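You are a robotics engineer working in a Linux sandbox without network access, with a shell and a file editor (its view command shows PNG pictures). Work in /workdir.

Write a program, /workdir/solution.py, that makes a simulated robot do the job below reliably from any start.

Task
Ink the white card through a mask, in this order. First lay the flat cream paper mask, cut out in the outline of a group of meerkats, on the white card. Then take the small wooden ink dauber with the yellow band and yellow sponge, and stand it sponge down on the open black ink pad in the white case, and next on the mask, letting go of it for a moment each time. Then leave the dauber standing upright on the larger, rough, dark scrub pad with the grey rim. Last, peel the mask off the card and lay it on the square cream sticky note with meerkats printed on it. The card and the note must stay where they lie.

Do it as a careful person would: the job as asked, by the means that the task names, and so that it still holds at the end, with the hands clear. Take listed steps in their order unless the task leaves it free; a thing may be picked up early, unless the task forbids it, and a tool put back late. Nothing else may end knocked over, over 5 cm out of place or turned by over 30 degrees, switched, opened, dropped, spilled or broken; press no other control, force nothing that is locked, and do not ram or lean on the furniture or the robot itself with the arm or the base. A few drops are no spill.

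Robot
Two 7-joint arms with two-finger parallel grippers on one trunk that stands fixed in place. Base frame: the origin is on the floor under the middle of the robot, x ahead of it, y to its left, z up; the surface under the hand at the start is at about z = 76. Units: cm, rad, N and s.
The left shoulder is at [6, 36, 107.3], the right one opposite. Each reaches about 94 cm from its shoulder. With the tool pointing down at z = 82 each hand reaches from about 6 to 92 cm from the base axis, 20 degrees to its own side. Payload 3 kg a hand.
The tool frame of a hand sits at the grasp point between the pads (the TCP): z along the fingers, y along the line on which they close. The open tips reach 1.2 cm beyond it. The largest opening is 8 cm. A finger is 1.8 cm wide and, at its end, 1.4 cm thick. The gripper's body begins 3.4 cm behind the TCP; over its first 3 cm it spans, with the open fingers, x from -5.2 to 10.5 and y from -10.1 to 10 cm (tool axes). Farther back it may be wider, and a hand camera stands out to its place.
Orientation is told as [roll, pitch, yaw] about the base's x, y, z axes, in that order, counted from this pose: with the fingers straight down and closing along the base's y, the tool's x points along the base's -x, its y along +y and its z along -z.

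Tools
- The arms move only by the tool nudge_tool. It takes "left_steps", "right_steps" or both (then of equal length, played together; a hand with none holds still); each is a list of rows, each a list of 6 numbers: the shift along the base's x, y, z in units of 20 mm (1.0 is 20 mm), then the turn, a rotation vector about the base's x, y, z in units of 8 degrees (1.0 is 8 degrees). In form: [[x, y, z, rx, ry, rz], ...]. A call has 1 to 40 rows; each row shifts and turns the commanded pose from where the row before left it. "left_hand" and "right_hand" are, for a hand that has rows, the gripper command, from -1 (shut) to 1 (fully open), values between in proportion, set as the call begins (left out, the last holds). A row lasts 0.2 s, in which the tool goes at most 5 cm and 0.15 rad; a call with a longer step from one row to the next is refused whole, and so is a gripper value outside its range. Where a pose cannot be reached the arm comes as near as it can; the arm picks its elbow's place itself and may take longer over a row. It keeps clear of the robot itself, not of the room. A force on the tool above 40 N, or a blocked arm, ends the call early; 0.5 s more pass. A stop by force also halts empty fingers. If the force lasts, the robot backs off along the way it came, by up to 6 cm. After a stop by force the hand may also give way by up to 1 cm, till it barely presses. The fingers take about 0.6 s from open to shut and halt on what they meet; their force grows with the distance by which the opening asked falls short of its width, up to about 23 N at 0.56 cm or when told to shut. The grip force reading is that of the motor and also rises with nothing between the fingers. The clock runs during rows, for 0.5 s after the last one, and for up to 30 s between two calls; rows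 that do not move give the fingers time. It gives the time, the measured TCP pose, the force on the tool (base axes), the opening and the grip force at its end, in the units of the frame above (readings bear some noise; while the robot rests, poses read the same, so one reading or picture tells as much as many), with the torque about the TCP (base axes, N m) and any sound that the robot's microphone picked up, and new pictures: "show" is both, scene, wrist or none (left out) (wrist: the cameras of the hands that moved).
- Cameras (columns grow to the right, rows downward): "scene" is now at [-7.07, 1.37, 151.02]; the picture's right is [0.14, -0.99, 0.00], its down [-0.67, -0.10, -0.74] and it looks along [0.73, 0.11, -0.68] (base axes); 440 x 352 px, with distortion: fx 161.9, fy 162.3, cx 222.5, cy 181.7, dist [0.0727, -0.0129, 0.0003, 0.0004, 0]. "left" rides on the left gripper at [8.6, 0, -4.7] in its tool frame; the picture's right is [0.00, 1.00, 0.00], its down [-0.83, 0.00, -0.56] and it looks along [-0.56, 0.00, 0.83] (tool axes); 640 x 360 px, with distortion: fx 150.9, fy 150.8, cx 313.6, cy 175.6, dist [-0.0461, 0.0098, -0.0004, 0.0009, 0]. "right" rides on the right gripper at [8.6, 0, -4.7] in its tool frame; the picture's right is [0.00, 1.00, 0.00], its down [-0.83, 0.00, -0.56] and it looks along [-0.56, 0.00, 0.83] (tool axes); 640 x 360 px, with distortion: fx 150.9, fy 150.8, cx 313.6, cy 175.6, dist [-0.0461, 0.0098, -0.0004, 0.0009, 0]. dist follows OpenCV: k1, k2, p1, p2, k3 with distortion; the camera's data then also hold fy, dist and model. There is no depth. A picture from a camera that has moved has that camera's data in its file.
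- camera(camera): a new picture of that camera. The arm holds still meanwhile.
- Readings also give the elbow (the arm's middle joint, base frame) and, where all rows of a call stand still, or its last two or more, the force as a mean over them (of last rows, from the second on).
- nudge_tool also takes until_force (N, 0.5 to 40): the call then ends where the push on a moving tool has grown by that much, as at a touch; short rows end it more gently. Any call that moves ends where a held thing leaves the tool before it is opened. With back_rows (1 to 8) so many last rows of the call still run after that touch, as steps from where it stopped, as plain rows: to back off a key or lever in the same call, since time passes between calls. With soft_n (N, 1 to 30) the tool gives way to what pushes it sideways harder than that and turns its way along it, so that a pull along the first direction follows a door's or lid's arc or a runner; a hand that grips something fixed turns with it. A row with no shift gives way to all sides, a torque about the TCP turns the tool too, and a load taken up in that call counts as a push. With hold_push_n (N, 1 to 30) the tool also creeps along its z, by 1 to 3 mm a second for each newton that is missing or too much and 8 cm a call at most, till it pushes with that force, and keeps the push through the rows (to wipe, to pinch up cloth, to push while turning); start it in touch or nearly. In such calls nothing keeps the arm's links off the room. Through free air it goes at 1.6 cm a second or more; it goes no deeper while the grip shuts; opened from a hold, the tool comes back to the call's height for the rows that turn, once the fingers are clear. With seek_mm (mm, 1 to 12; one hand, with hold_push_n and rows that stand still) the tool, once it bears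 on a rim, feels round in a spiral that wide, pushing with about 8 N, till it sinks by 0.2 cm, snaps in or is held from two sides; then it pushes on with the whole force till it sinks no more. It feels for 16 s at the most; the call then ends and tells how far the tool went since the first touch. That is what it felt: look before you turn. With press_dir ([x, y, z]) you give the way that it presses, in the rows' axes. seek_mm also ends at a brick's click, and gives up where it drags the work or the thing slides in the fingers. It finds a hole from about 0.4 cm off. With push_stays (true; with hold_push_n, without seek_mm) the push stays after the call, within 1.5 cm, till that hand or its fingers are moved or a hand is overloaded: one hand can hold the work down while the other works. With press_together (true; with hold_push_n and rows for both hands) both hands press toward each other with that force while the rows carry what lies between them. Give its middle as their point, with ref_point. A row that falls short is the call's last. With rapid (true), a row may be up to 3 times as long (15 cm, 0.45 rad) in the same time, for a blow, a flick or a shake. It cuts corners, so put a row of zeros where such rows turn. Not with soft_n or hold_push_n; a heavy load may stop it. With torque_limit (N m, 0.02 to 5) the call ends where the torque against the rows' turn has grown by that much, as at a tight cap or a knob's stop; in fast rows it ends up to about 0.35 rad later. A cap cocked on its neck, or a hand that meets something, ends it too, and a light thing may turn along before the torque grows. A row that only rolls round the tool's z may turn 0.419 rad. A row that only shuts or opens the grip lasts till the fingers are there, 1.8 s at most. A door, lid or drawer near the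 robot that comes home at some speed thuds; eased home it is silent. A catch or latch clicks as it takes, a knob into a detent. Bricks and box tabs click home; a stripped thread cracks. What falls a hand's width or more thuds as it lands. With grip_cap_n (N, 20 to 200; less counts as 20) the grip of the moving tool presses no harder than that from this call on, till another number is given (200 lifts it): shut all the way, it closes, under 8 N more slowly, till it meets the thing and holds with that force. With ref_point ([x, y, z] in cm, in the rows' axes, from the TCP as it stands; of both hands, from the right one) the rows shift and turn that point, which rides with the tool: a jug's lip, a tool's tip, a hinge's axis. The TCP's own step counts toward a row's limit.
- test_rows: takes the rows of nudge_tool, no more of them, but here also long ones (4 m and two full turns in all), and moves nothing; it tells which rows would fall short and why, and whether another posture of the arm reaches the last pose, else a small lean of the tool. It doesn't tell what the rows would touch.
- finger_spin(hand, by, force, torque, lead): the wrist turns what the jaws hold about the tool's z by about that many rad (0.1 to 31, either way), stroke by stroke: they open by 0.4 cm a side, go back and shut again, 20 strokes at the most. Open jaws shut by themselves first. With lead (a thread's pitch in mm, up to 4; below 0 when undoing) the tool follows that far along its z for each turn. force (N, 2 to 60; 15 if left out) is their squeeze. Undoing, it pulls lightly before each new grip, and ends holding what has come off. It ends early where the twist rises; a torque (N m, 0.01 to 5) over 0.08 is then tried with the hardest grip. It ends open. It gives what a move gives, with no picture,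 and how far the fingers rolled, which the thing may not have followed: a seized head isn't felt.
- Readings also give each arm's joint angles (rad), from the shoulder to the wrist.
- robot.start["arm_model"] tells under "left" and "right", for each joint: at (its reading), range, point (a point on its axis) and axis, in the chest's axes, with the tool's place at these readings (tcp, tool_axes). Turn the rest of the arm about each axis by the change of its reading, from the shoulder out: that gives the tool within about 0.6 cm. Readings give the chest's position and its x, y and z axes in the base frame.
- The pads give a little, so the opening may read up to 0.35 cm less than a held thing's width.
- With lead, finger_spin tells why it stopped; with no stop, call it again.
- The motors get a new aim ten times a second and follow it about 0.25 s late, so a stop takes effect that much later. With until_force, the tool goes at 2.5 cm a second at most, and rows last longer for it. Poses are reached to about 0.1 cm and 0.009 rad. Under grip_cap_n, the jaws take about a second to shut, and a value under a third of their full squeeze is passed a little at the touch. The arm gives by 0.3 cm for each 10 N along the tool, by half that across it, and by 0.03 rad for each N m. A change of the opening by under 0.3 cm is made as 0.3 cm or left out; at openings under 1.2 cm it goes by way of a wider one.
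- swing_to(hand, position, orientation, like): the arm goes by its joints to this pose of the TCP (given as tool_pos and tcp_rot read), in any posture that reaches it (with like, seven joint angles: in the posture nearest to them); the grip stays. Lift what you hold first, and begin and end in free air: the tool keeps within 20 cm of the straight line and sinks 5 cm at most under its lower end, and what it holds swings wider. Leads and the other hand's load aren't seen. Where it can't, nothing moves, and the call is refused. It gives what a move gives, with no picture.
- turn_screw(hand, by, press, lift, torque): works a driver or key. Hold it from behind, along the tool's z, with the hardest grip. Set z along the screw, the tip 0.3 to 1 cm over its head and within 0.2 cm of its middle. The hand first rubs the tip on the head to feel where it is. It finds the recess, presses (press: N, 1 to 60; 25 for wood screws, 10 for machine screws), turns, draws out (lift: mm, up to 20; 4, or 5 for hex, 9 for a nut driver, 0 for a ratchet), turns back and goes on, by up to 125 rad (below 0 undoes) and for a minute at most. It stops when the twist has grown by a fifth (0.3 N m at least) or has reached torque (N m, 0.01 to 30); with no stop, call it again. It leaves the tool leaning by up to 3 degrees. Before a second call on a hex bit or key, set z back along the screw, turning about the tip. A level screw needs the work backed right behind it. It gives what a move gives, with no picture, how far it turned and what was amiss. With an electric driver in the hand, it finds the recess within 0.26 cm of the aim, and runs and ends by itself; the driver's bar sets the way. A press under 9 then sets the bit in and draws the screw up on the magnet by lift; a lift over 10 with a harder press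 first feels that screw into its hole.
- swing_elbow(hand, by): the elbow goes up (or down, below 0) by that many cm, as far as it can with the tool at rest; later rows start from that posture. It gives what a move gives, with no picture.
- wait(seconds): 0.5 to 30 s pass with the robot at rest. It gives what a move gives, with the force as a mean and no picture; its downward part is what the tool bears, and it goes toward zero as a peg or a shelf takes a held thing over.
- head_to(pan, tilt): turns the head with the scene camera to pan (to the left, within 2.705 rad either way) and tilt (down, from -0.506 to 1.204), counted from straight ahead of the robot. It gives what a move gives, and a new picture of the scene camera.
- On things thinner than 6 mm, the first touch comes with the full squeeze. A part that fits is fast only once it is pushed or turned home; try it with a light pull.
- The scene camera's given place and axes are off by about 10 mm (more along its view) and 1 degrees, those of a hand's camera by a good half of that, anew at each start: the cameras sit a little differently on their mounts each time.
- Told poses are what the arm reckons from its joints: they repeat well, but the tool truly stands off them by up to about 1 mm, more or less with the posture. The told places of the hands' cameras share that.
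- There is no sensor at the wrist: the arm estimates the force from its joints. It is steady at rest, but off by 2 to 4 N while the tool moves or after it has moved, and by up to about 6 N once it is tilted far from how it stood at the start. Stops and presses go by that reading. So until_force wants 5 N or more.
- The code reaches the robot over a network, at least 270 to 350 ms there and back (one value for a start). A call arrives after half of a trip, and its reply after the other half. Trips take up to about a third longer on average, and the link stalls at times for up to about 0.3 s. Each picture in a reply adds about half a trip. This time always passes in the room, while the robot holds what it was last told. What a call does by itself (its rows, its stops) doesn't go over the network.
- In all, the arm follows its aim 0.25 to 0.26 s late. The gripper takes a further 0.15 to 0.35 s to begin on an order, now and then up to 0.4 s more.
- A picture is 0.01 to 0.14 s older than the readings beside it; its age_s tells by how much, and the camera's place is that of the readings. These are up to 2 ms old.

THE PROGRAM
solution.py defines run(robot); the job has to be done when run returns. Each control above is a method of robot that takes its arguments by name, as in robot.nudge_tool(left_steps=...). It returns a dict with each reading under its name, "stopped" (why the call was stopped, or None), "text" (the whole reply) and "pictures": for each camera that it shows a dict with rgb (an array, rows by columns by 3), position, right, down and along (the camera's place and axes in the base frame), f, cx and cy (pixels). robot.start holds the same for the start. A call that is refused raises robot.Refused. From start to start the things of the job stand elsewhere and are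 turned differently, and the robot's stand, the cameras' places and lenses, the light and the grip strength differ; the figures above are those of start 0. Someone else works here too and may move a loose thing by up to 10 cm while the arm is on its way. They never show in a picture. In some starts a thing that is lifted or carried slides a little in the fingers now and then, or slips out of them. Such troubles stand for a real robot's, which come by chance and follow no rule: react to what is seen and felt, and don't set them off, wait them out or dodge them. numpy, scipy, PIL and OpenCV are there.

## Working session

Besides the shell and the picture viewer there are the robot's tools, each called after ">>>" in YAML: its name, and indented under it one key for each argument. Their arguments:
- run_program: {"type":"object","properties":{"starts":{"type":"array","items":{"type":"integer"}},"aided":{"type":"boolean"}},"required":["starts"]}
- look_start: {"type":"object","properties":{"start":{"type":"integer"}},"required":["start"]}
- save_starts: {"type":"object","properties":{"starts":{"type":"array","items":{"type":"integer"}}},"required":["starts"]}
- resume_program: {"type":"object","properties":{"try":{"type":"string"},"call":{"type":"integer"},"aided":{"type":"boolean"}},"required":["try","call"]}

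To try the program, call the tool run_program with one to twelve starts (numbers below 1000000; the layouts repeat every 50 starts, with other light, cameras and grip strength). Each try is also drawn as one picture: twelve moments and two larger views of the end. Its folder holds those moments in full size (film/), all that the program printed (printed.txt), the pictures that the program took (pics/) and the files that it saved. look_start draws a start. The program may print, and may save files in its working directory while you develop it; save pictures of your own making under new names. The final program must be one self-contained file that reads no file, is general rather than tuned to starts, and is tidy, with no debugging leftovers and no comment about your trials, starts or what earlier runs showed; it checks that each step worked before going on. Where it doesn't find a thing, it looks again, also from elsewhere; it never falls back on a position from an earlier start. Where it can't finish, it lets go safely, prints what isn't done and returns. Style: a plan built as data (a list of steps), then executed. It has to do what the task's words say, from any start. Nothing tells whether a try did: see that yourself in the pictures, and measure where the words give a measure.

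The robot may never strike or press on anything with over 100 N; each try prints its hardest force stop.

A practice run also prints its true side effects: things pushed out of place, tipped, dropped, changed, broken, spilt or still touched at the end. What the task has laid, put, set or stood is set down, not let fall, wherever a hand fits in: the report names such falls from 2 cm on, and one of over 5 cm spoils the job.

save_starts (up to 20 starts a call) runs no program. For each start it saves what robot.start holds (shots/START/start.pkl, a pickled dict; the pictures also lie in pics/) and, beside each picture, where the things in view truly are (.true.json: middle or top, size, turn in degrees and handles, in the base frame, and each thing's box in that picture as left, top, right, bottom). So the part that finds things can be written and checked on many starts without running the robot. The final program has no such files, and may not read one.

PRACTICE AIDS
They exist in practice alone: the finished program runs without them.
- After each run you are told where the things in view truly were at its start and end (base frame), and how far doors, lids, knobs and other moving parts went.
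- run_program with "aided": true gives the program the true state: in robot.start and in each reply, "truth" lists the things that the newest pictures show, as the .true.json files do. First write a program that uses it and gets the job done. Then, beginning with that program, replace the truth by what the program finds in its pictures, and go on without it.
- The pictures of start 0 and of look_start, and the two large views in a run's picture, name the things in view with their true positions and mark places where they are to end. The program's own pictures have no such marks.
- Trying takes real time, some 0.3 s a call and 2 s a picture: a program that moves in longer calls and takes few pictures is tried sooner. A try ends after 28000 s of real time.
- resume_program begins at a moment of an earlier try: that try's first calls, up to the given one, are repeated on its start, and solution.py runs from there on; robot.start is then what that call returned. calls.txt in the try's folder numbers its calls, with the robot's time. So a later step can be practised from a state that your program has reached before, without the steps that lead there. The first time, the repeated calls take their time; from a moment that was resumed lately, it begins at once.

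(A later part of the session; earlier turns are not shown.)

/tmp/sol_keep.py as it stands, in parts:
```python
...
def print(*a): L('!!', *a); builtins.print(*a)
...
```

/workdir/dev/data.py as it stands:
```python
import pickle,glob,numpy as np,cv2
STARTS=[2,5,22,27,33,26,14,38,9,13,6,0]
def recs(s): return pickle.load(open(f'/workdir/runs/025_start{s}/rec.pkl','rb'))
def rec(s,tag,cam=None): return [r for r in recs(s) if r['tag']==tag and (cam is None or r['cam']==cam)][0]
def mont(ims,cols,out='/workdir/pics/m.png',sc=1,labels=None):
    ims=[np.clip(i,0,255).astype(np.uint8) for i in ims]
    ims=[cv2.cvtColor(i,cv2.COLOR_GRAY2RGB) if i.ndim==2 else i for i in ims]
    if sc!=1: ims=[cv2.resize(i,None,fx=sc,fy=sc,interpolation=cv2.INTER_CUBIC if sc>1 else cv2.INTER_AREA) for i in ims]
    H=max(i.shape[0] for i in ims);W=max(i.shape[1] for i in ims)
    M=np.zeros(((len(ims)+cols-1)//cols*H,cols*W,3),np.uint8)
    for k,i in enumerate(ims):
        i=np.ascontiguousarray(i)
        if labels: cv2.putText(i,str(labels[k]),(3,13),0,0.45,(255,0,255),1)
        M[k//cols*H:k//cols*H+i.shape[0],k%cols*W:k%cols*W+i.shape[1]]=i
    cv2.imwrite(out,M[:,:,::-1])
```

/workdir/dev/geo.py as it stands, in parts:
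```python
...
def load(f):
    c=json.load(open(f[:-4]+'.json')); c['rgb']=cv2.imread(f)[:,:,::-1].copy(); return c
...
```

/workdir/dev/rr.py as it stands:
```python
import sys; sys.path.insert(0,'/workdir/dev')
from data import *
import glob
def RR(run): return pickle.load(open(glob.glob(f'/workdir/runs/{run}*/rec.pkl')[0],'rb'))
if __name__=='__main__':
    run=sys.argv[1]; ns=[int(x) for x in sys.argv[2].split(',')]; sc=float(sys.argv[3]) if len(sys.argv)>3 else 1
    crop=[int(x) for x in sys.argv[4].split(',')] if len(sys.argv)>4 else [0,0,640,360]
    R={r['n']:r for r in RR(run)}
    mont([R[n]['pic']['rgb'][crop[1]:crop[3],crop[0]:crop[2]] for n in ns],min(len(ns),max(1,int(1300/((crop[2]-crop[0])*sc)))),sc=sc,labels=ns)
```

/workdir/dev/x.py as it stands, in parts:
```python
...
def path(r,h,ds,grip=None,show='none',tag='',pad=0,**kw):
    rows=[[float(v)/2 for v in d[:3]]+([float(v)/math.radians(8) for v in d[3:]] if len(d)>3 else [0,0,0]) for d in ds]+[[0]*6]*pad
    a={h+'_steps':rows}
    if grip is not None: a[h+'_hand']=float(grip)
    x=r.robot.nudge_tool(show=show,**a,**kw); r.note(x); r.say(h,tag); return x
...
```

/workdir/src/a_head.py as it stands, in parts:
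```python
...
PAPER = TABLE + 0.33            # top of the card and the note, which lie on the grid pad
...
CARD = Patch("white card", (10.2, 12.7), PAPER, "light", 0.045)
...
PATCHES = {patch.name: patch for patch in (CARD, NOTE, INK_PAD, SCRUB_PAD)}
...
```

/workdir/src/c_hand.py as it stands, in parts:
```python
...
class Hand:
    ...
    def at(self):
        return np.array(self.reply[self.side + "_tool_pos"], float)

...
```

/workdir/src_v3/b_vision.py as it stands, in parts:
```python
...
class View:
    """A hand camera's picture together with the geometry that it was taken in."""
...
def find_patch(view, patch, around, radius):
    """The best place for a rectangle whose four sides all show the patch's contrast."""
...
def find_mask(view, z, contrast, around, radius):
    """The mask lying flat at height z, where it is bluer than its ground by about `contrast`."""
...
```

>>> run_program:
  starts: [114,102,130,58]
  aided: true

```text
start 114: the program ran to its end; ended at 242 s after 157 calls; force stops 0; side effects: none; picture: runs/061_start114/film.png
truly, at the start (base frame, cm): flat meerkat mask middle [41.4, 5.0, 76.0], its own corners [[40.0, 8.4, 76.0], [40.0, 1.6, 76.0], [43.9, 3.8, 76.0], [44.1, 4.9, 76.0]], 100% lying open; white stamped card middle [55.9, 10.5, 76.3], its own corners [[50.8, 16.9, 76.3], [50.8, 4.2, 76.3], [61.0, 4.2, 76.3], [61.0, 16.9, 76.3]], 100% lying open; yellow ink dauber middle [23.6, -10.3, 78.5], turned 51.0 degrees; black ink pad middle [69.3, -11.2, 77.7], turned -84.0 degrees; stamp scrub pad middle [50.9, 36.5, 76.7], turned 30.0 degrees; stamped sticky note middle [53.8, -4.3, 76.5], its own corners [[50.0, -0.5, 76.3], [50.0, -8.1, 76.3], [57.6, -8.1, 76.8], [57.5, -0.5, 76.8]], 100%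 lying open; ink pad lid middle [69.3, -11.2, 76.7], turned -84.0 degrees; lid of the red ink pad middle [64.7, -40.0, 77.7], turned to -0.0 degrees (shut 0.0, open 170.0); cream card middle [51.5, -41.0, 76.0], its own corners [[47.5, -36.0, 76.0], [48.1, -46.4, 76.0], [55.5, -46.1, 76.0], [54.9, -35.6, 76.0]], 100% lying open; red ink pad middle [65.0, -40.0, 76.7], turned -90.0 degrees; meerkat stamp middle [69.1, 14.4, 78.3], turned -87.0 degrees; large acrylic block middle [69.8, 13.9, 77.1], turned -86.0 degrees; grid paper pad middle [61.7, 2.9, 76.1], turned -90.0 degrees; blue cap middle [71.0, 48.0, 77.6], turned -90.0 degrees; blue ink cube middle [71.0, 48.0, 76.8], turned -90.0 degrees; red cap middle [69.0, 55.0, 77.6], turned -90.0 degrees
truly, at the end (base frame, cm): flat meerkat mask middle [55.3, 9.4, 76.4], its own corners [[54.0, 12.8, 76.4], [53.9, 6.0, 76.4], [57.1, 8.2, 77.1], [57.1, 9.3, 77.1]], 100% lying open; white stamped card middle [56.2, 10.5, 76.3], its own corners [[51.1, 16.8, 76.3], [51.1, 4.1, 76.3], [61.3, 4.1, 76.3], [61.2, 16.8, 76.3]], 100% lying open; yellow ink dauber middle [23.6, -10.3, 78.5], turned 51.0 degrees; black ink pad middle [69.3, -11.2, 77.7], turned -84.0 degrees; stamp scrub pad middle [50.9, 36.5, 76.7], turned 30.0 degrees; stamped sticky note middle [53.8, -4.3, 76.5], its own corners [[50.0, -0.5, 76.3], [50.0, -8.1, 76.3], [57.6, -8.1, 76.8], [57.5, -0.5, 76.8]], 100% lying open; grid paper pad middle [61.7, 2.9, 76.1], turned -90.0 degrees; meerkat stamp middle [69.1, 14.4, 78.3], turned -87.0 degrees; large acrylic block middle [69.8, 13.9, 77.1], turned -86.0 degrees; ink pad lid middle [69.3, -11.2, 76.7], turned -84.0 degrees; grass cling stamp middle [87.6, -1.0, 76.2], turned -84.0 degrees; star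 cling stamp middle [87.6, -8.5, 76.2], turned -100.0 degrees; long acrylic block middle [88.0, 11.0, 76.8], turned -87.0 degrees; blue cap middle [71.0, 48.0, 77.6], turned -90.0 degrees; blue ink cube middle [71.0, 48.0, 76.8], turned -90.0 degrees; red cap middle [69.0, 55.0, 77.6], turned -90.0 degrees
truly, parts that move: lid of the red ink pad turns from 0 (shut) to 170 (open) degrees: -0 at the start, -0 to -0 on the way, -0 at the end

start 102: the program ran to its end; ended at 271 s after 170 calls; force stops 0; side effects: none; picture: runs/061_start102/film.png
truly, at the start (base frame, cm): flat meerkat mask middle [56.4, -5.0, 76.0], its own corners [[55.0, -1.6, 76.0], [55.0, -8.4, 76.0], [58.9, -6.2, 76.0], [59.1, -5.1, 76.0]], 100% lying open; white stamped card middle [70.9, 0.5, 76.3], its own corners [[65.8, 6.9, 76.3], [65.8, -5.8, 76.3], [76.0, -5.8, 76.3], [76.0, 6.9, 76.3]], 100% lying open; yellow ink dauber middle [59.1, -16.9, 78.5], turned -63.0 degrees; black ink pad middle [84.3, -21.2, 77.7], turned -84.0 degrees; stamp scrub pad middle [44.5, 29.2, 76.7], turned 24.0 degrees; stamped sticky note middle [68.8, -14.3, 76.5], its own corners [[65.0, -10.5, 76.3], [65.0, -18.1, 76.3], [72.6, -18.1, 76.8], [72.5, -10.5, 76.8]], 100% lying open; cream card middle [66.5, -51.0, 76.0], its own corners [[62.5, -46.0, 76.0], [63.1, -56.4, 76.0], [70.5, -56.1, 76.0], [69.9, -45.6, 76.0]], 100% lying open; ink pad lid middle [84.3, -21.2, 76.7], turned -84.0 degrees; grid paper pad middle [76.7, -7.1, 76.1], turned -90.0 degrees; blue cap middle [86.0, 38.0, 77.6], turned -90.0 degrees; blue ink cube middle [86.0, 38.0, 76.8], turned -90.0 degrees; red cap middle [84.0, 45.0, 77.6], turned -90.0 degrees; lid of the red ink pad middle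 [79.7, -50.0, 77.7], turned to -0.0 degrees (shut 0.0, open 170.0); red ink cube middle [84.0, 45.0, 76.8], turned -90.0 degrees; red ink pad middle [80.0, -50.0, 76.7], turned -90.0 degrees; meerkat stamp middle [84.1, 4.4, 78.3], turned -87.0 degrees
truly, at the end (base frame, cm): flat meerkat mask middle [70.4, -0.9, 76.4], its own corners [[68.9, 2.5, 76.4], [69.1, -4.2, 76.4], [72.1, -2.0, 77.0], [72.1, -0.9, 77.0]], 100% lying open; white stamped card middle [71.2, 0.5, 76.3], its own corners [[66.1, 6.8, 76.3], [66.2, -5.9, 76.3], [76.4, -5.8, 76.3], [76.2, 6.9, 76.3]], 100% lying open; yellow ink dauber middle [50.0, -21.8, 78.5], turned -63.0 degrees; black ink pad middle [84.3, -21.2, 77.7], turned -84.0 degrees; stamp scrub pad middle [44.5, 29.2, 76.7], turned 24.0 degrees; stamped sticky note middle [68.8, -14.3, 76.5], its own corners [[65.0, -10.5, 76.3], [65.0, -18.1, 76.3], [72.6, -18.1, 76.8], [72.5, -10.5, 76.8]], 100% lying open; grid paper pad middle [76.7, -7.1, 76.1], turned -90.0 degrees; meerkat stamp middle [84.1, 4.4, 78.3], turned -87.0 degrees; large acrylic block middle [84.8, 3.9, 77.1], turned -86.0 degrees; ink pad lid middle [84.3, -21.2, 76.7], turned -84.0 degrees; grass cling stamp middle [102.6, -11.0, 76.2], turned -84.0 degrees; star cling stamp middle [102.6, -18.5, 76.2], turned -100.0 degrees; long acrylic block middle [103.0, 1.0, 76.8], turned -87.0 degrees; disc magnet middle [66.3, 58.6, 77.4], turned -90.0 degrees; birthday cling stamp middle [102.5, -28.0, 76.2], turned -88.0 degrees; disc magnet middle [69.0, 58.6, 77.4], turned -90.0 degrees
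truly, parts that move: lid of the red ink pad turns from 0 (shut) to 170 (open) degrees: -0 at the start, -0 to -0 on the way, -0 at the end

start 130: the program ran to its end; ended at 241 s after 157 calls; force stops 0; side effects: none; picture: runs/061_start130/film.png
truly, at the start (base frame, cm): flat meerkat mask middle [51.4, 0.0, 76.0], its own corners [[50.0, 3.4, 76.0], [50.0, -3.4, 76.0], [53.9, -1.2, 76.0], [54.1, -0.1, 76.0]], 100% lying open; white stamped card middle [65.9, 5.6, 76.3], its own corners [[60.8, 11.9, 76.3], [60.8, -0.8, 76.3], [71.0, -0.8, 76.3], [71.0, 11.9, 76.3]], 100% lying open; yellow ink dauber middle [33.9, -26.2, 78.5], turned 54.0 degrees; black ink pad middle [79.3, -16.2, 77.7], turned -84.0 degrees; stamp scrub pad middle [45.4, 26.6, 76.7], turned 51.0 degrees; stamped sticky note middle [63.8, -9.3, 76.5], its own corners [[60.0, -5.5, 76.3], [60.0, -13.1, 76.3], [67.6, -13.0, 76.8], [67.5, -5.4, 76.8]], 100% lying open; cream card middle [61.5, -46.0, 76.0], its own corners [[57.5, -41.0, 76.0], [58.1, -51.4, 76.0], [65.5, -51.0, 76.0], [64.9, -40.6, 76.0]], 100% lying open; meerkat stamp middle [79.1, 9.4, 78.3], turned -87.0 degrees; grid paper pad middle [71.7, -2.1, 76.1], turned -90.0 degrees; lid of the red ink pad middle [74.7, -45.0, 77.7], turned to -0.0 degrees (shut 0.0, open 170.0); large acrylic block middle [79.8, 8.9, 77.1], turned -86.0 degrees; red ink pad middle [75.0, -45.0, 76.7], turned -90.0 degrees; ink pad lid middle [79.3, -16.2, 76.7], turned -84.0 degrees
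truly, at the end (base frame, cm): flat meerkat mask middle [65.1, 4.4, 76.4], its own corners [[63.7, 7.8, 76.4], [63.7, 1.1, 76.4], [67.1, 3.2, 76.8], [67.0, 4.3, 76.9]], 100% lying open; white stamped card middle [66.2, 5.5, 76.3], its own corners [[61.1, 11.9, 76.3], [61.0, -0.8, 76.3], [71.2, -0.9, 76.3], [71.3, 11.8, 76.3]], 100% lying open; yellow ink dauber middle [33.9, -26.2, 78.5], turned 54.0 degrees; black ink pad middle [79.3, -16.2, 77.7], turned -84.0 degrees; stamp scrub pad middle [45.4, 26.6, 76.7], turned 51.0 degrees; stamped sticky note middle [63.8, -9.3, 76.5], its own corners [[60.0, -5.5, 76.3], [60.0, -13.1, 76.3], [67.6, -13.0, 76.8], [67.5, -5.4, 76.8]], 100% lying open; grid paper pad middle [71.7, -2.1, 76.1], turned -90.0 degrees; meerkat stamp middle [79.1, 9.4, 78.3], turned -87.0 degrees; large acrylic block middle [79.8, 8.9, 77.1], turned -86.0 degrees; ink pad lid middle [79.3, -16.2, 76.7], turned -84.0 degrees; grass cling stamp middle [97.6, -6.0, 76.2], turned -84.0 degrees; long acrylic block middle [98.0, 6.0, 76.8], turned -87.0 degrees; disc magnet middle [61.3, 63.6, 77.4], turned -90.0 degrees; disc magnet middle [64.0, 63.6, 77.4], turned -90.0 degrees; small acrylic block middle [97.0, 20.0, 76.8], turned -95.0 degrees; lid of the red ink pad middle [74.7, -45.0, 77.7], turned to -0.0 degrees (shut 0.0, open 170.0)
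truly, parts that move: lid of the red ink pad turns from 0 (shut) to 170 (open) degrees: -0 at the start, -0 to -0 on the way, -0 at the end

start 58: the program ran to its end; ended at 278 s after 174 calls; force stops 0; side effects: none; picture: runs/061_start58/film.png
truly, at the start (base frame, cm): flat meerkat mask middle [41.4, 0.0, 76.0], its own corners [[40.0, 3.4, 76.0], [40.0, -3.4, 76.0], [43.9, -1.2, 76.0], [44.1, -0.1, 76.0]], 100% lying open; white stamped card middle [55.9, 5.6, 76.3], its own corners [[50.8, 11.9, 76.3], [50.8, -0.8, 76.3], [61.0, -0.8, 76.3], [61.0, 11.9, 76.3]], 100% lying open; yellow ink dauber middle [31.1, -10.2, 78.5], turned -76.0 degrees; black ink pad middle [69.3, -16.2, 77.7], turned -84.0 degrees; stamp scrub pad middle [39.8, 38.3, 76.7], turned 17.0 degrees; stamped sticky note middle [53.8, -9.3, 76.5], its own corners [[50.0, -5.5, 76.3], [50.0, -13.1, 76.3], [57.6, -13.0, 76.8], [57.5, -5.4, 76.8]], 100% lying open; ink pad lid middle [69.3, -16.2, 76.7], turned -84.0 degrees; grid paper pad middle [61.7, -2.1, 76.1], turned -90.0 degrees; meerkat stamp middle [69.1, 9.4, 78.3], turned -87.0 degrees; large acrylic block middle [69.8, 8.9, 77.1], turned -86.0 degrees; blue cap middle [71.0, 43.0, 77.6], turned -90.0 degrees; blue ink cube middle [71.0, 43.0, 76.8], turned -90.0 degrees; red cap middle [69.0, 50.0, 77.6], turned -90.0 degrees; lid of the red ink pad middle [64.7, -45.0, 77.7], turned to -0.0 degrees (shut 0.0, open 170.0); red ink cube middle [69.0, 50.0, 76.8], turned -90.0 degrees; red ink pad middle [65.0, -45.0, 76.7], turned -90.0 degrees
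truly, at the end (base frame, cm): flat meerkat mask middle [55.5, 4.3, 76.4], its own corners [[53.9, 7.7, 76.4], [54.3, 0.9, 76.4], [57.1, 3.3, 76.9], [57.1, 4.4, 76.9]], 100% lying open; white stamped card middle [56.1, 5.5, 76.3], its own corners [[51.2, 12.0, 76.3], [50.9, -0.7, 76.3], [61.1, -0.9, 76.3], [61.4, 11.8, 76.3]], 100% lying open; yellow ink dauber middle [44.1, -15.8, 78.5], turned -77.0 degrees; black ink pad middle [69.3, -16.2, 77.7], turned -84.0 degrees; stamp scrub pad middle [39.8, 38.3, 76.7], turned 17.0 degrees; stamped sticky note middle [53.8, -9.3, 76.5], its own corners [[50.0, -5.5, 76.3], [50.0, -13.1, 76.3], [57.6, -13.0, 76.8], [57.5, -5.4, 76.8]], 100% lying open; grid paper pad middle [61.7, -2.1, 76.1], turned -90.0 degrees; meerkat stamp middle [69.1, 9.4, 78.3], turned -87.0 degrees; large acrylic block middle [69.8, 8.9, 77.1], turned -86.0 degrees; ink pad lid middle [69.3, -16.2, 76.7], turned -84.0 degrees; disc magnet middle [51.3, 63.6, 77.4], turned -90.0 degrees; grass cling stamp middle [87.6, -6.0, 76.2], turned -84.0 degrees; disc magnet middle [54.0, 63.6, 77.4], turned -90.0 degrees; blue cap middle [71.0, 43.0, 77.6], turned -90.0 degrees; star cling stamp middle [87.6, -13.5, 76.2], turned -100.0 degrees; long acrylic block middle [88.0, 6.0, 76.8], turned -87.0 degrees
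truly, parts that move: lid of the red ink pad turns from 0 (shut) to 170 (open) degrees: -0 at the start, -0 to -0 on the way, -0 at the end
```

```bash
cd /workdir; cat > dev/sat.py <<'E'
import sys; sys.path.insert(0,'/workdir/dev')
from rr import *
exec(open('/workdir/src/a_head.py').read()+open('/workdir/src/b_vision.py').read())
def V(r): return View(r['pic'],r['tcp'],r['tool'],r['w'],r['mount'])
if __name__=='__main__':
  for s in (114,102,130,58):
    R=[r for r in RR(f'061_start{s}') if 'tag' in r]
    print('start',s)
    for tag in ('card','mask','note'):
        out=[]
        for r in R:
            if r['tag'][0]!=tag: continue
            v=V(r); nm={'card':'white card','note':'sticky note','mask':'mask'}[tag]
            c=np.array([*r['truth'][nm]['centre'][:2],PAPER])
            def e(p): return '%.2f%s'%(p.score,' ' if np.linalg.norm(p.at[:2]-c[:2])<0.8 else 'X')
            if tag=='mask':
                cc=np.array([*r['truth']['white card']['centre'][:2],PAPER]); q=find_patch(v,CARD,cc,14)
                out.append(e(find_mask(v,PAPER,-0.08,c,14))+'/%.2f%s'%(q.score,' ' if np.linalg.norm(q.at[:2]-cc[:2])<0.8 else 'X'))
            else: out.append(e(find_patch(v,PATCHES[nm],c,14)))
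        print(' ',tag,' | '.join(''.join(out[k:k+3]) for k in range(0,15,3)))
E
python3 dev/sat.py; python3 - <<'E'
import sys; sys.path.insert(0,'/workdir/dev')
from rr import *
R={r['tag']:r for r in RR('061_start114') if 'tag' in r}
K=[(t,a,3) for a in (11.5,8.2,5) for t in ('card','mask','note')]
mont([R[k]['pic']['rgb'][:300,90:550] for k in K],3,labels=K)
E
```

```text
start 114
  card 0.34 0.64 0.67  | 0.61 0.68 0.67  | 0.54 0.66 0.67  | 0.45 0.57 0.26  | 0.26 0.34 0.26X
  mask 0.95 /0.40 0.96 /0.68 0.94 /0.52  | 0.96 /0.62 0.96 /0.63 0.95 /0.68  | 0.96 /0.23X0.96 /0.63 0.95 /0.65  | 0.96 /0.20X0.95 /0.45 0.94 /0.66  | 0.96 /0.32 0.95 /0.38 0.93 /0.49 
  note 0.32 0.22 0.64  | 0.57 0.70 0.79  | 0.72 0.77 0.55  | 0.63 0.76 0.76  | 0.54 0.77 0.78 
start 102
  card 0.59 0.62 0.61  | 0.56 0.61 0.57  | 0.50 0.62 0.27X | 0.33X0.44 0.24X | 0.21X0.31X0.23X
  mask 0.92 /0.60 0.92 /0.62 0.90 /0.57  | 0.92 /0.54 0.91 /0.61 0.88 /0.63  | 0.91 /0.43 0.89 /0.59 0.87 /0.63  | 0.91 /0.31 0.88 /0.49 0.86 /0.48X | 0.90 /0.26X0.87 /0.28 0.85 /0.58X
  note 0.75 0.77 0.79  | 0.75 0.77 0.78  | 0.73 0.76 0.78  | 0.60 0.76 0.78  | 0.52 0.73 0.75 
start 130
  card 0.64 0.66 0.56  | 0.65 0.62 0.26X | 0.51 0.59 0.24  | 0.31 0.50 0.22X | 0.21 0.34X0.22X
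  mask 0.95 /0.61 0.94 /0.61 0.92 /0.61  | 0.94 /0.57 0.92 /0.59 0.91 /0.56  | 0.93 /0.49 0.91 /0.57 0.90 /0.26X | 0.93 /0.37 0.90 /0.49 0.88 /0.23X | 0.93 /0.25 0.90 /0.34 0.86 /0.22X
  note 0.76 0.77 0.78  | 0.74 0.77 0.77  | 0.74 0.76 0.75  | 0.64 0.76 0.74  | 0.54 0.74 0.71 
start 58
  card 0.31 0.20X0.28X | 0.24 0.61 0.22X | 0.15X0.24 0.23  | 0.27 0.50 0.20  | 0.14X0.19X0.21 
  mask 0.82 /0.19X0.94 /0.63 0.84 /0.23X | 0.94 /0.33 0.93 /0.22X0.91 /0.29  | 0.94 /0.16X0.92 /0.38 0.90 /0.22X | 0.94 /0.13X0.91 /0.15X0.88 /0.23  | 0.94 /0.11X0.90 /0.15X0.87 /0.22X
  note 0.16X0.13X0.11X | 0.15 0.17 0.21  | 0.51 0.26 0.18  | 0.58 0.62 0.30  | 0.55 0.73 0.21 
```

View /workdir/pics/m.png

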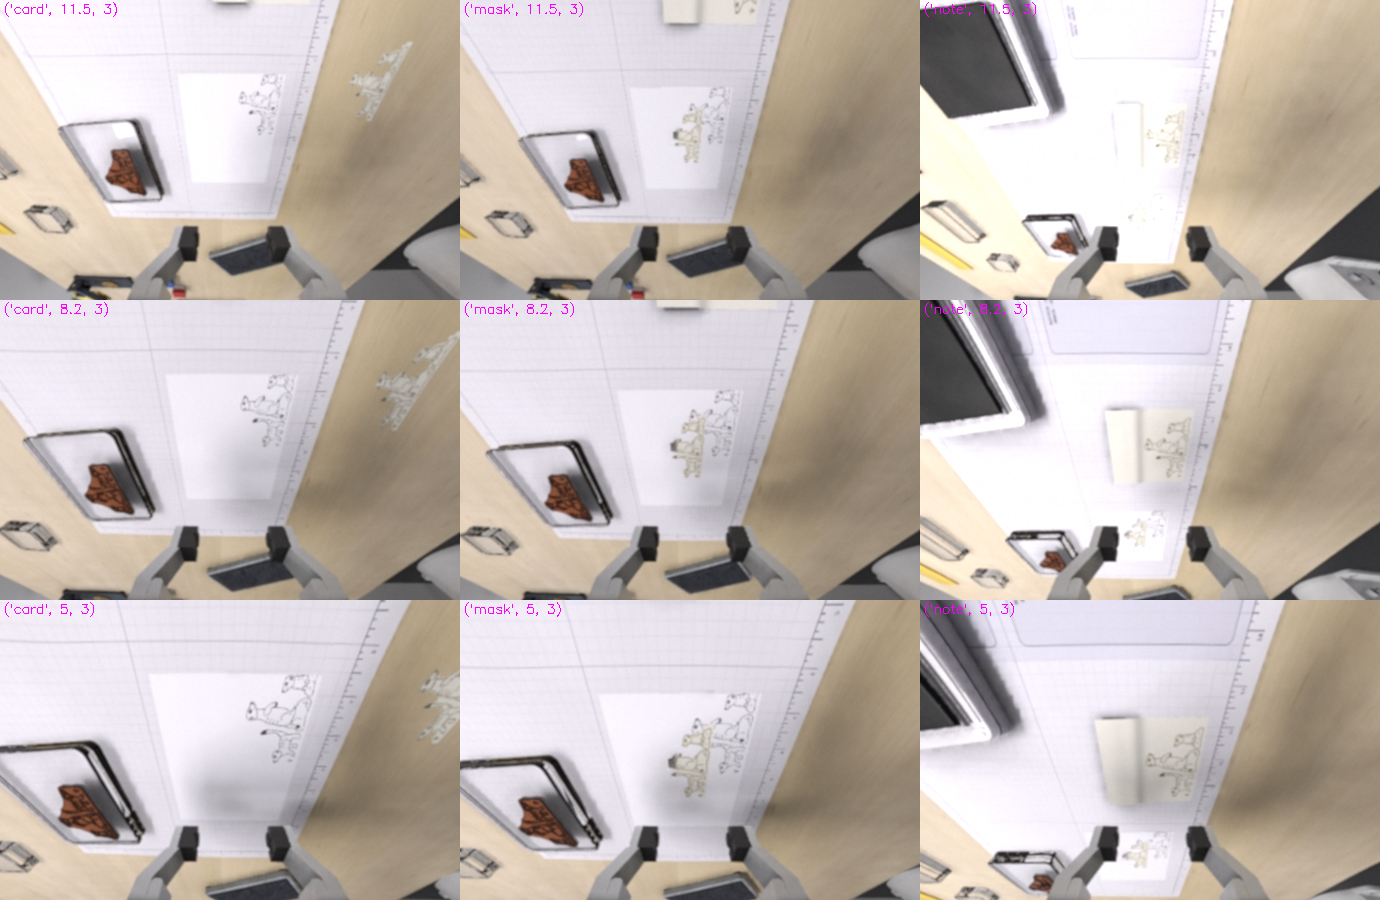

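```bash
cd /workdir; python3 - <<'E'
import sys; sys.path.insert(0,'/workdir/dev')
from rr import *
for s in (58,114,102,130):
    R=[r for r in RR(f'061_start{s}') if 'tag' in r]
    print(s,'mean',[int(r['pic']['rgb'].mean()) for r in R])
R={r['tag']:r for r in RR('061_start58') if 'tag' in r}
K=[(t,a,3) for a in (11.5,6.5,3.5) for t in ('card','mask','note')]
mont([R[k]['pic']['rgb'] for k in K],3,labels=K,sc=0.66)
print({k:v for k,v in R[K[0]]['pic'].items() if k!='rgb'})
E
```

```text
58 mean [190, 196, 170, 196, 177, 189, 211, 197, 173, 201, 182, 181, 209, 198, 188, 199, 181, 193, 193, 196, 185, 205, 193, 186, 208, 202, 177, 212, 203, 182, 190, 200, 200, 199, 196, 201, 189, 201, 207, 199, 196, 203, 193, 192, 217]
114 mean [186, 178, 175, 182, 173, 179, 178, 169, 180, 170, 182, 172, 186, 164, 183, 183, 164, 180, 177, 170, 163, 196, 183, 178, 197, 180, 180, 176, 188, 178, 182, 184, 176, 178, 173, 171, 178, 170, 186, 180, 171, 186, 178, 178, 177]
102 mean [160, 163, 139, 155, 147, 166, 155, 173, 147, 156, 168, 163, 171, 158, 158, 160, 149, 145, 169, 166, 143, 166, 162, 159, 172, 153, 160, 161, 158, 170, 143, 134, 151, 151, 143, 159, 141, 141, 153, 154, 153, 149, 143, 153, 149]
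130 mean [164, 150, 170, 170, 160, 146, 159, 164, 163, 150, 178, 162, 158, 166, 149, 157, 144, 155, 150, 145, 168, 177, 156, 161, 165, 153, 152, 163, 159, 171, 157, 165, 148, 167, 163, 157, 151, 154, 157, 166, 178, 156, 158, 152, 169]
{'position': array([ 5.586e+01, -6.000e-02,  9.245e+01]), 'right': array([-1.    ,  0.0031, -0.0057]), 'down': array([-7.000e-04,  8.226e-01,  5.687e-01]), 'along': array([ 0.0065,  0.5686, -0.8226]), 'f': 150.9, 'cx': 313.6, 'cy': 175.6, 'fy': 150.8, 'dist': array([-0.0461,  0.0098, -0.0004,  0.0009,  0.    ]), 'model': 'radial', 'age_s': 0.028}
```

View /workdir/pics/m.png

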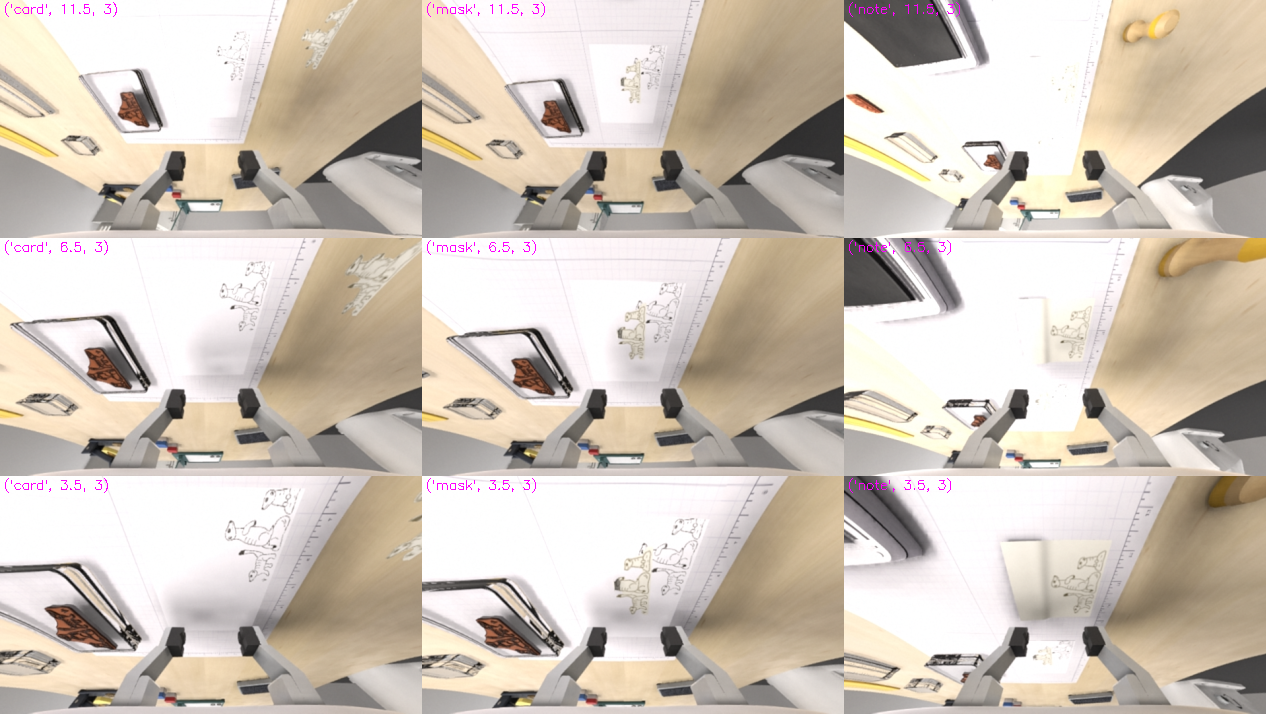

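```bash
cd /workdir; python3 - <<'E'
import sys; sys.path.insert(0,'/workdir/dev')
from sat import *
for s in (58,114,102):
    R=[r for r in RR(f'061_start{s}') if 'tag' in r]
    G=[];M=[]
    for r in R:
        im=r['pic']['rgb'].astype(float)
        g=np.median(im[300:335,10:70]) # wall
        G.append(g); M.append([im.mean(),np.median(im),np.exp(np.log(im+5).mean()),im[90:270,160:480].mean()])
    G=np.array(G);M=np.array(M)
    print(s,'wall',G.astype(int).tolist())
    for k in range(4):
        x=np.log(M[:,k]/G); p=np.polyfit(x,np.log(G),1); print('   slope %.2f resid %.3f  sdG %.3f sdM %.3f'%(p[0],np.std(np.log(G)-np.polyval(p,x)),np.log(G).std(),np.log(M[:,k]).std()))
import os
rows=[]
for s in sorted(map(int,os.listdir('/workdir/shots'))):
    st=pickle.load(open(f'/workdir/shots/{s}/start.pkl','rb'))
    for c in ('left','right'): rows.append((round(st['pictures'][c]['rgb'].mean()),s,c[0]))
rows.sort(reverse=True); print(rows[:25]); print(np.percentile([r[0] for r in rows],[0,5,25,50,75,90,95,100])); print([r for r in rows if r[1] in (58,114,102,130)])
E
```

```text
58 wall [163, 173, 150, 161, 147, 164, 179, 164, 147, 164, 150, 156, 209, 197, 190, 175, 156, 174, 159, 165, 158, 170, 159, 156, 172, 171, 150, 212, 204, 183, 175, 191, 184, 189, 177, 173, 169, 178, 174, 180, 168, 171, 202, 188, 225]
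   slope -1.17 resid 0.053  sdG 0.100 sdM 0.054
   slope -1.01 resid 0.075  sdG 0.100 sdM 0.075
   slope -1.09 resid 0.058  sdG 0.100 sdM 0.059
   slope -1.08 resid 0.066  sdG 0.100 sdM 0.067
114 wall [160, 154, 154, 149, 144, 152, 143, 138, 150, 134, 147, 142, 146, 131, 151, 157, 142, 160, 145, 141, 138, 159, 149, 149, 158, 145, 149, 138, 152, 146, 166, 173, 160, 159, 156, 149, 158, 149, 159, 161, 146, 152, 158, 150, 141]
   slope -0.90 resid 0.040  sdG 0.057 sdM 0.040
   slope -0.78 resid 0.043  sdG 0.057 sdM 0.044
   slope -0.74 resid 0.040  sdG 0.057 sdM 0.043
   slope -0.11 resid 0.057  sdG 0.057 sdM 0.064
102 wall [143, 148, 129, 132, 127, 148, 128, 147, 129, 128, 140, 141, 168, 155, 157, 143, 134, 133, 144, 145, 127, 138, 137, 138, 142, 129, 137, 161, 157, 164, 135, 130, 142, 140, 131, 140, 129, 127, 130, 139, 133, 124, 139, 149, 143]
   slope -0.73 resid 0.060  sdG 0.074 sdM 0.062
   slope -0.62 resid 0.063  sdG 0.074 sdM 0.067
   slope -0.56 resid 0.065  sdG 0.074 sdM 0.070
   slope -0.73 resid 0.052  sdG 0.074 sdM 0.055
[(209, 114, 'r'), (208, 117, 'l'), (197, 167, 'r'), (197, 22, 'r'), (193, 162, 'l'), (193, 102, 'r'), (192, 150, 'l'), (191, 184, 'l'), (191, 58, 'r'), (190, 183, 'r'), (190, 176, 'r'), (190, 122, 'r'), (189, 130, 'r'), (188, 127, 'l'), (188, 27, 'r'), (187, 116, 'r'), (187, 116, 'l'), (187, 2, 'r'), (186, 135, 'l'), (184, 188, 'r'), (184, 177, 'l'), (184, 15, 'r'), (183, 178, 'l'), (183, 171, 'r'), (183, 169, 'r')]
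[126.   146.   157.   165.   173.   183.   189.05 209.  ]
[(209, 114, 'r'), (193, 102, 'r'), (191, 58, 'r'), (189, 130, 'r'), (165, 130, 'l'), (159, 102, 'l'), (156, 114, 'l'), (155, 58, 'l')]
```

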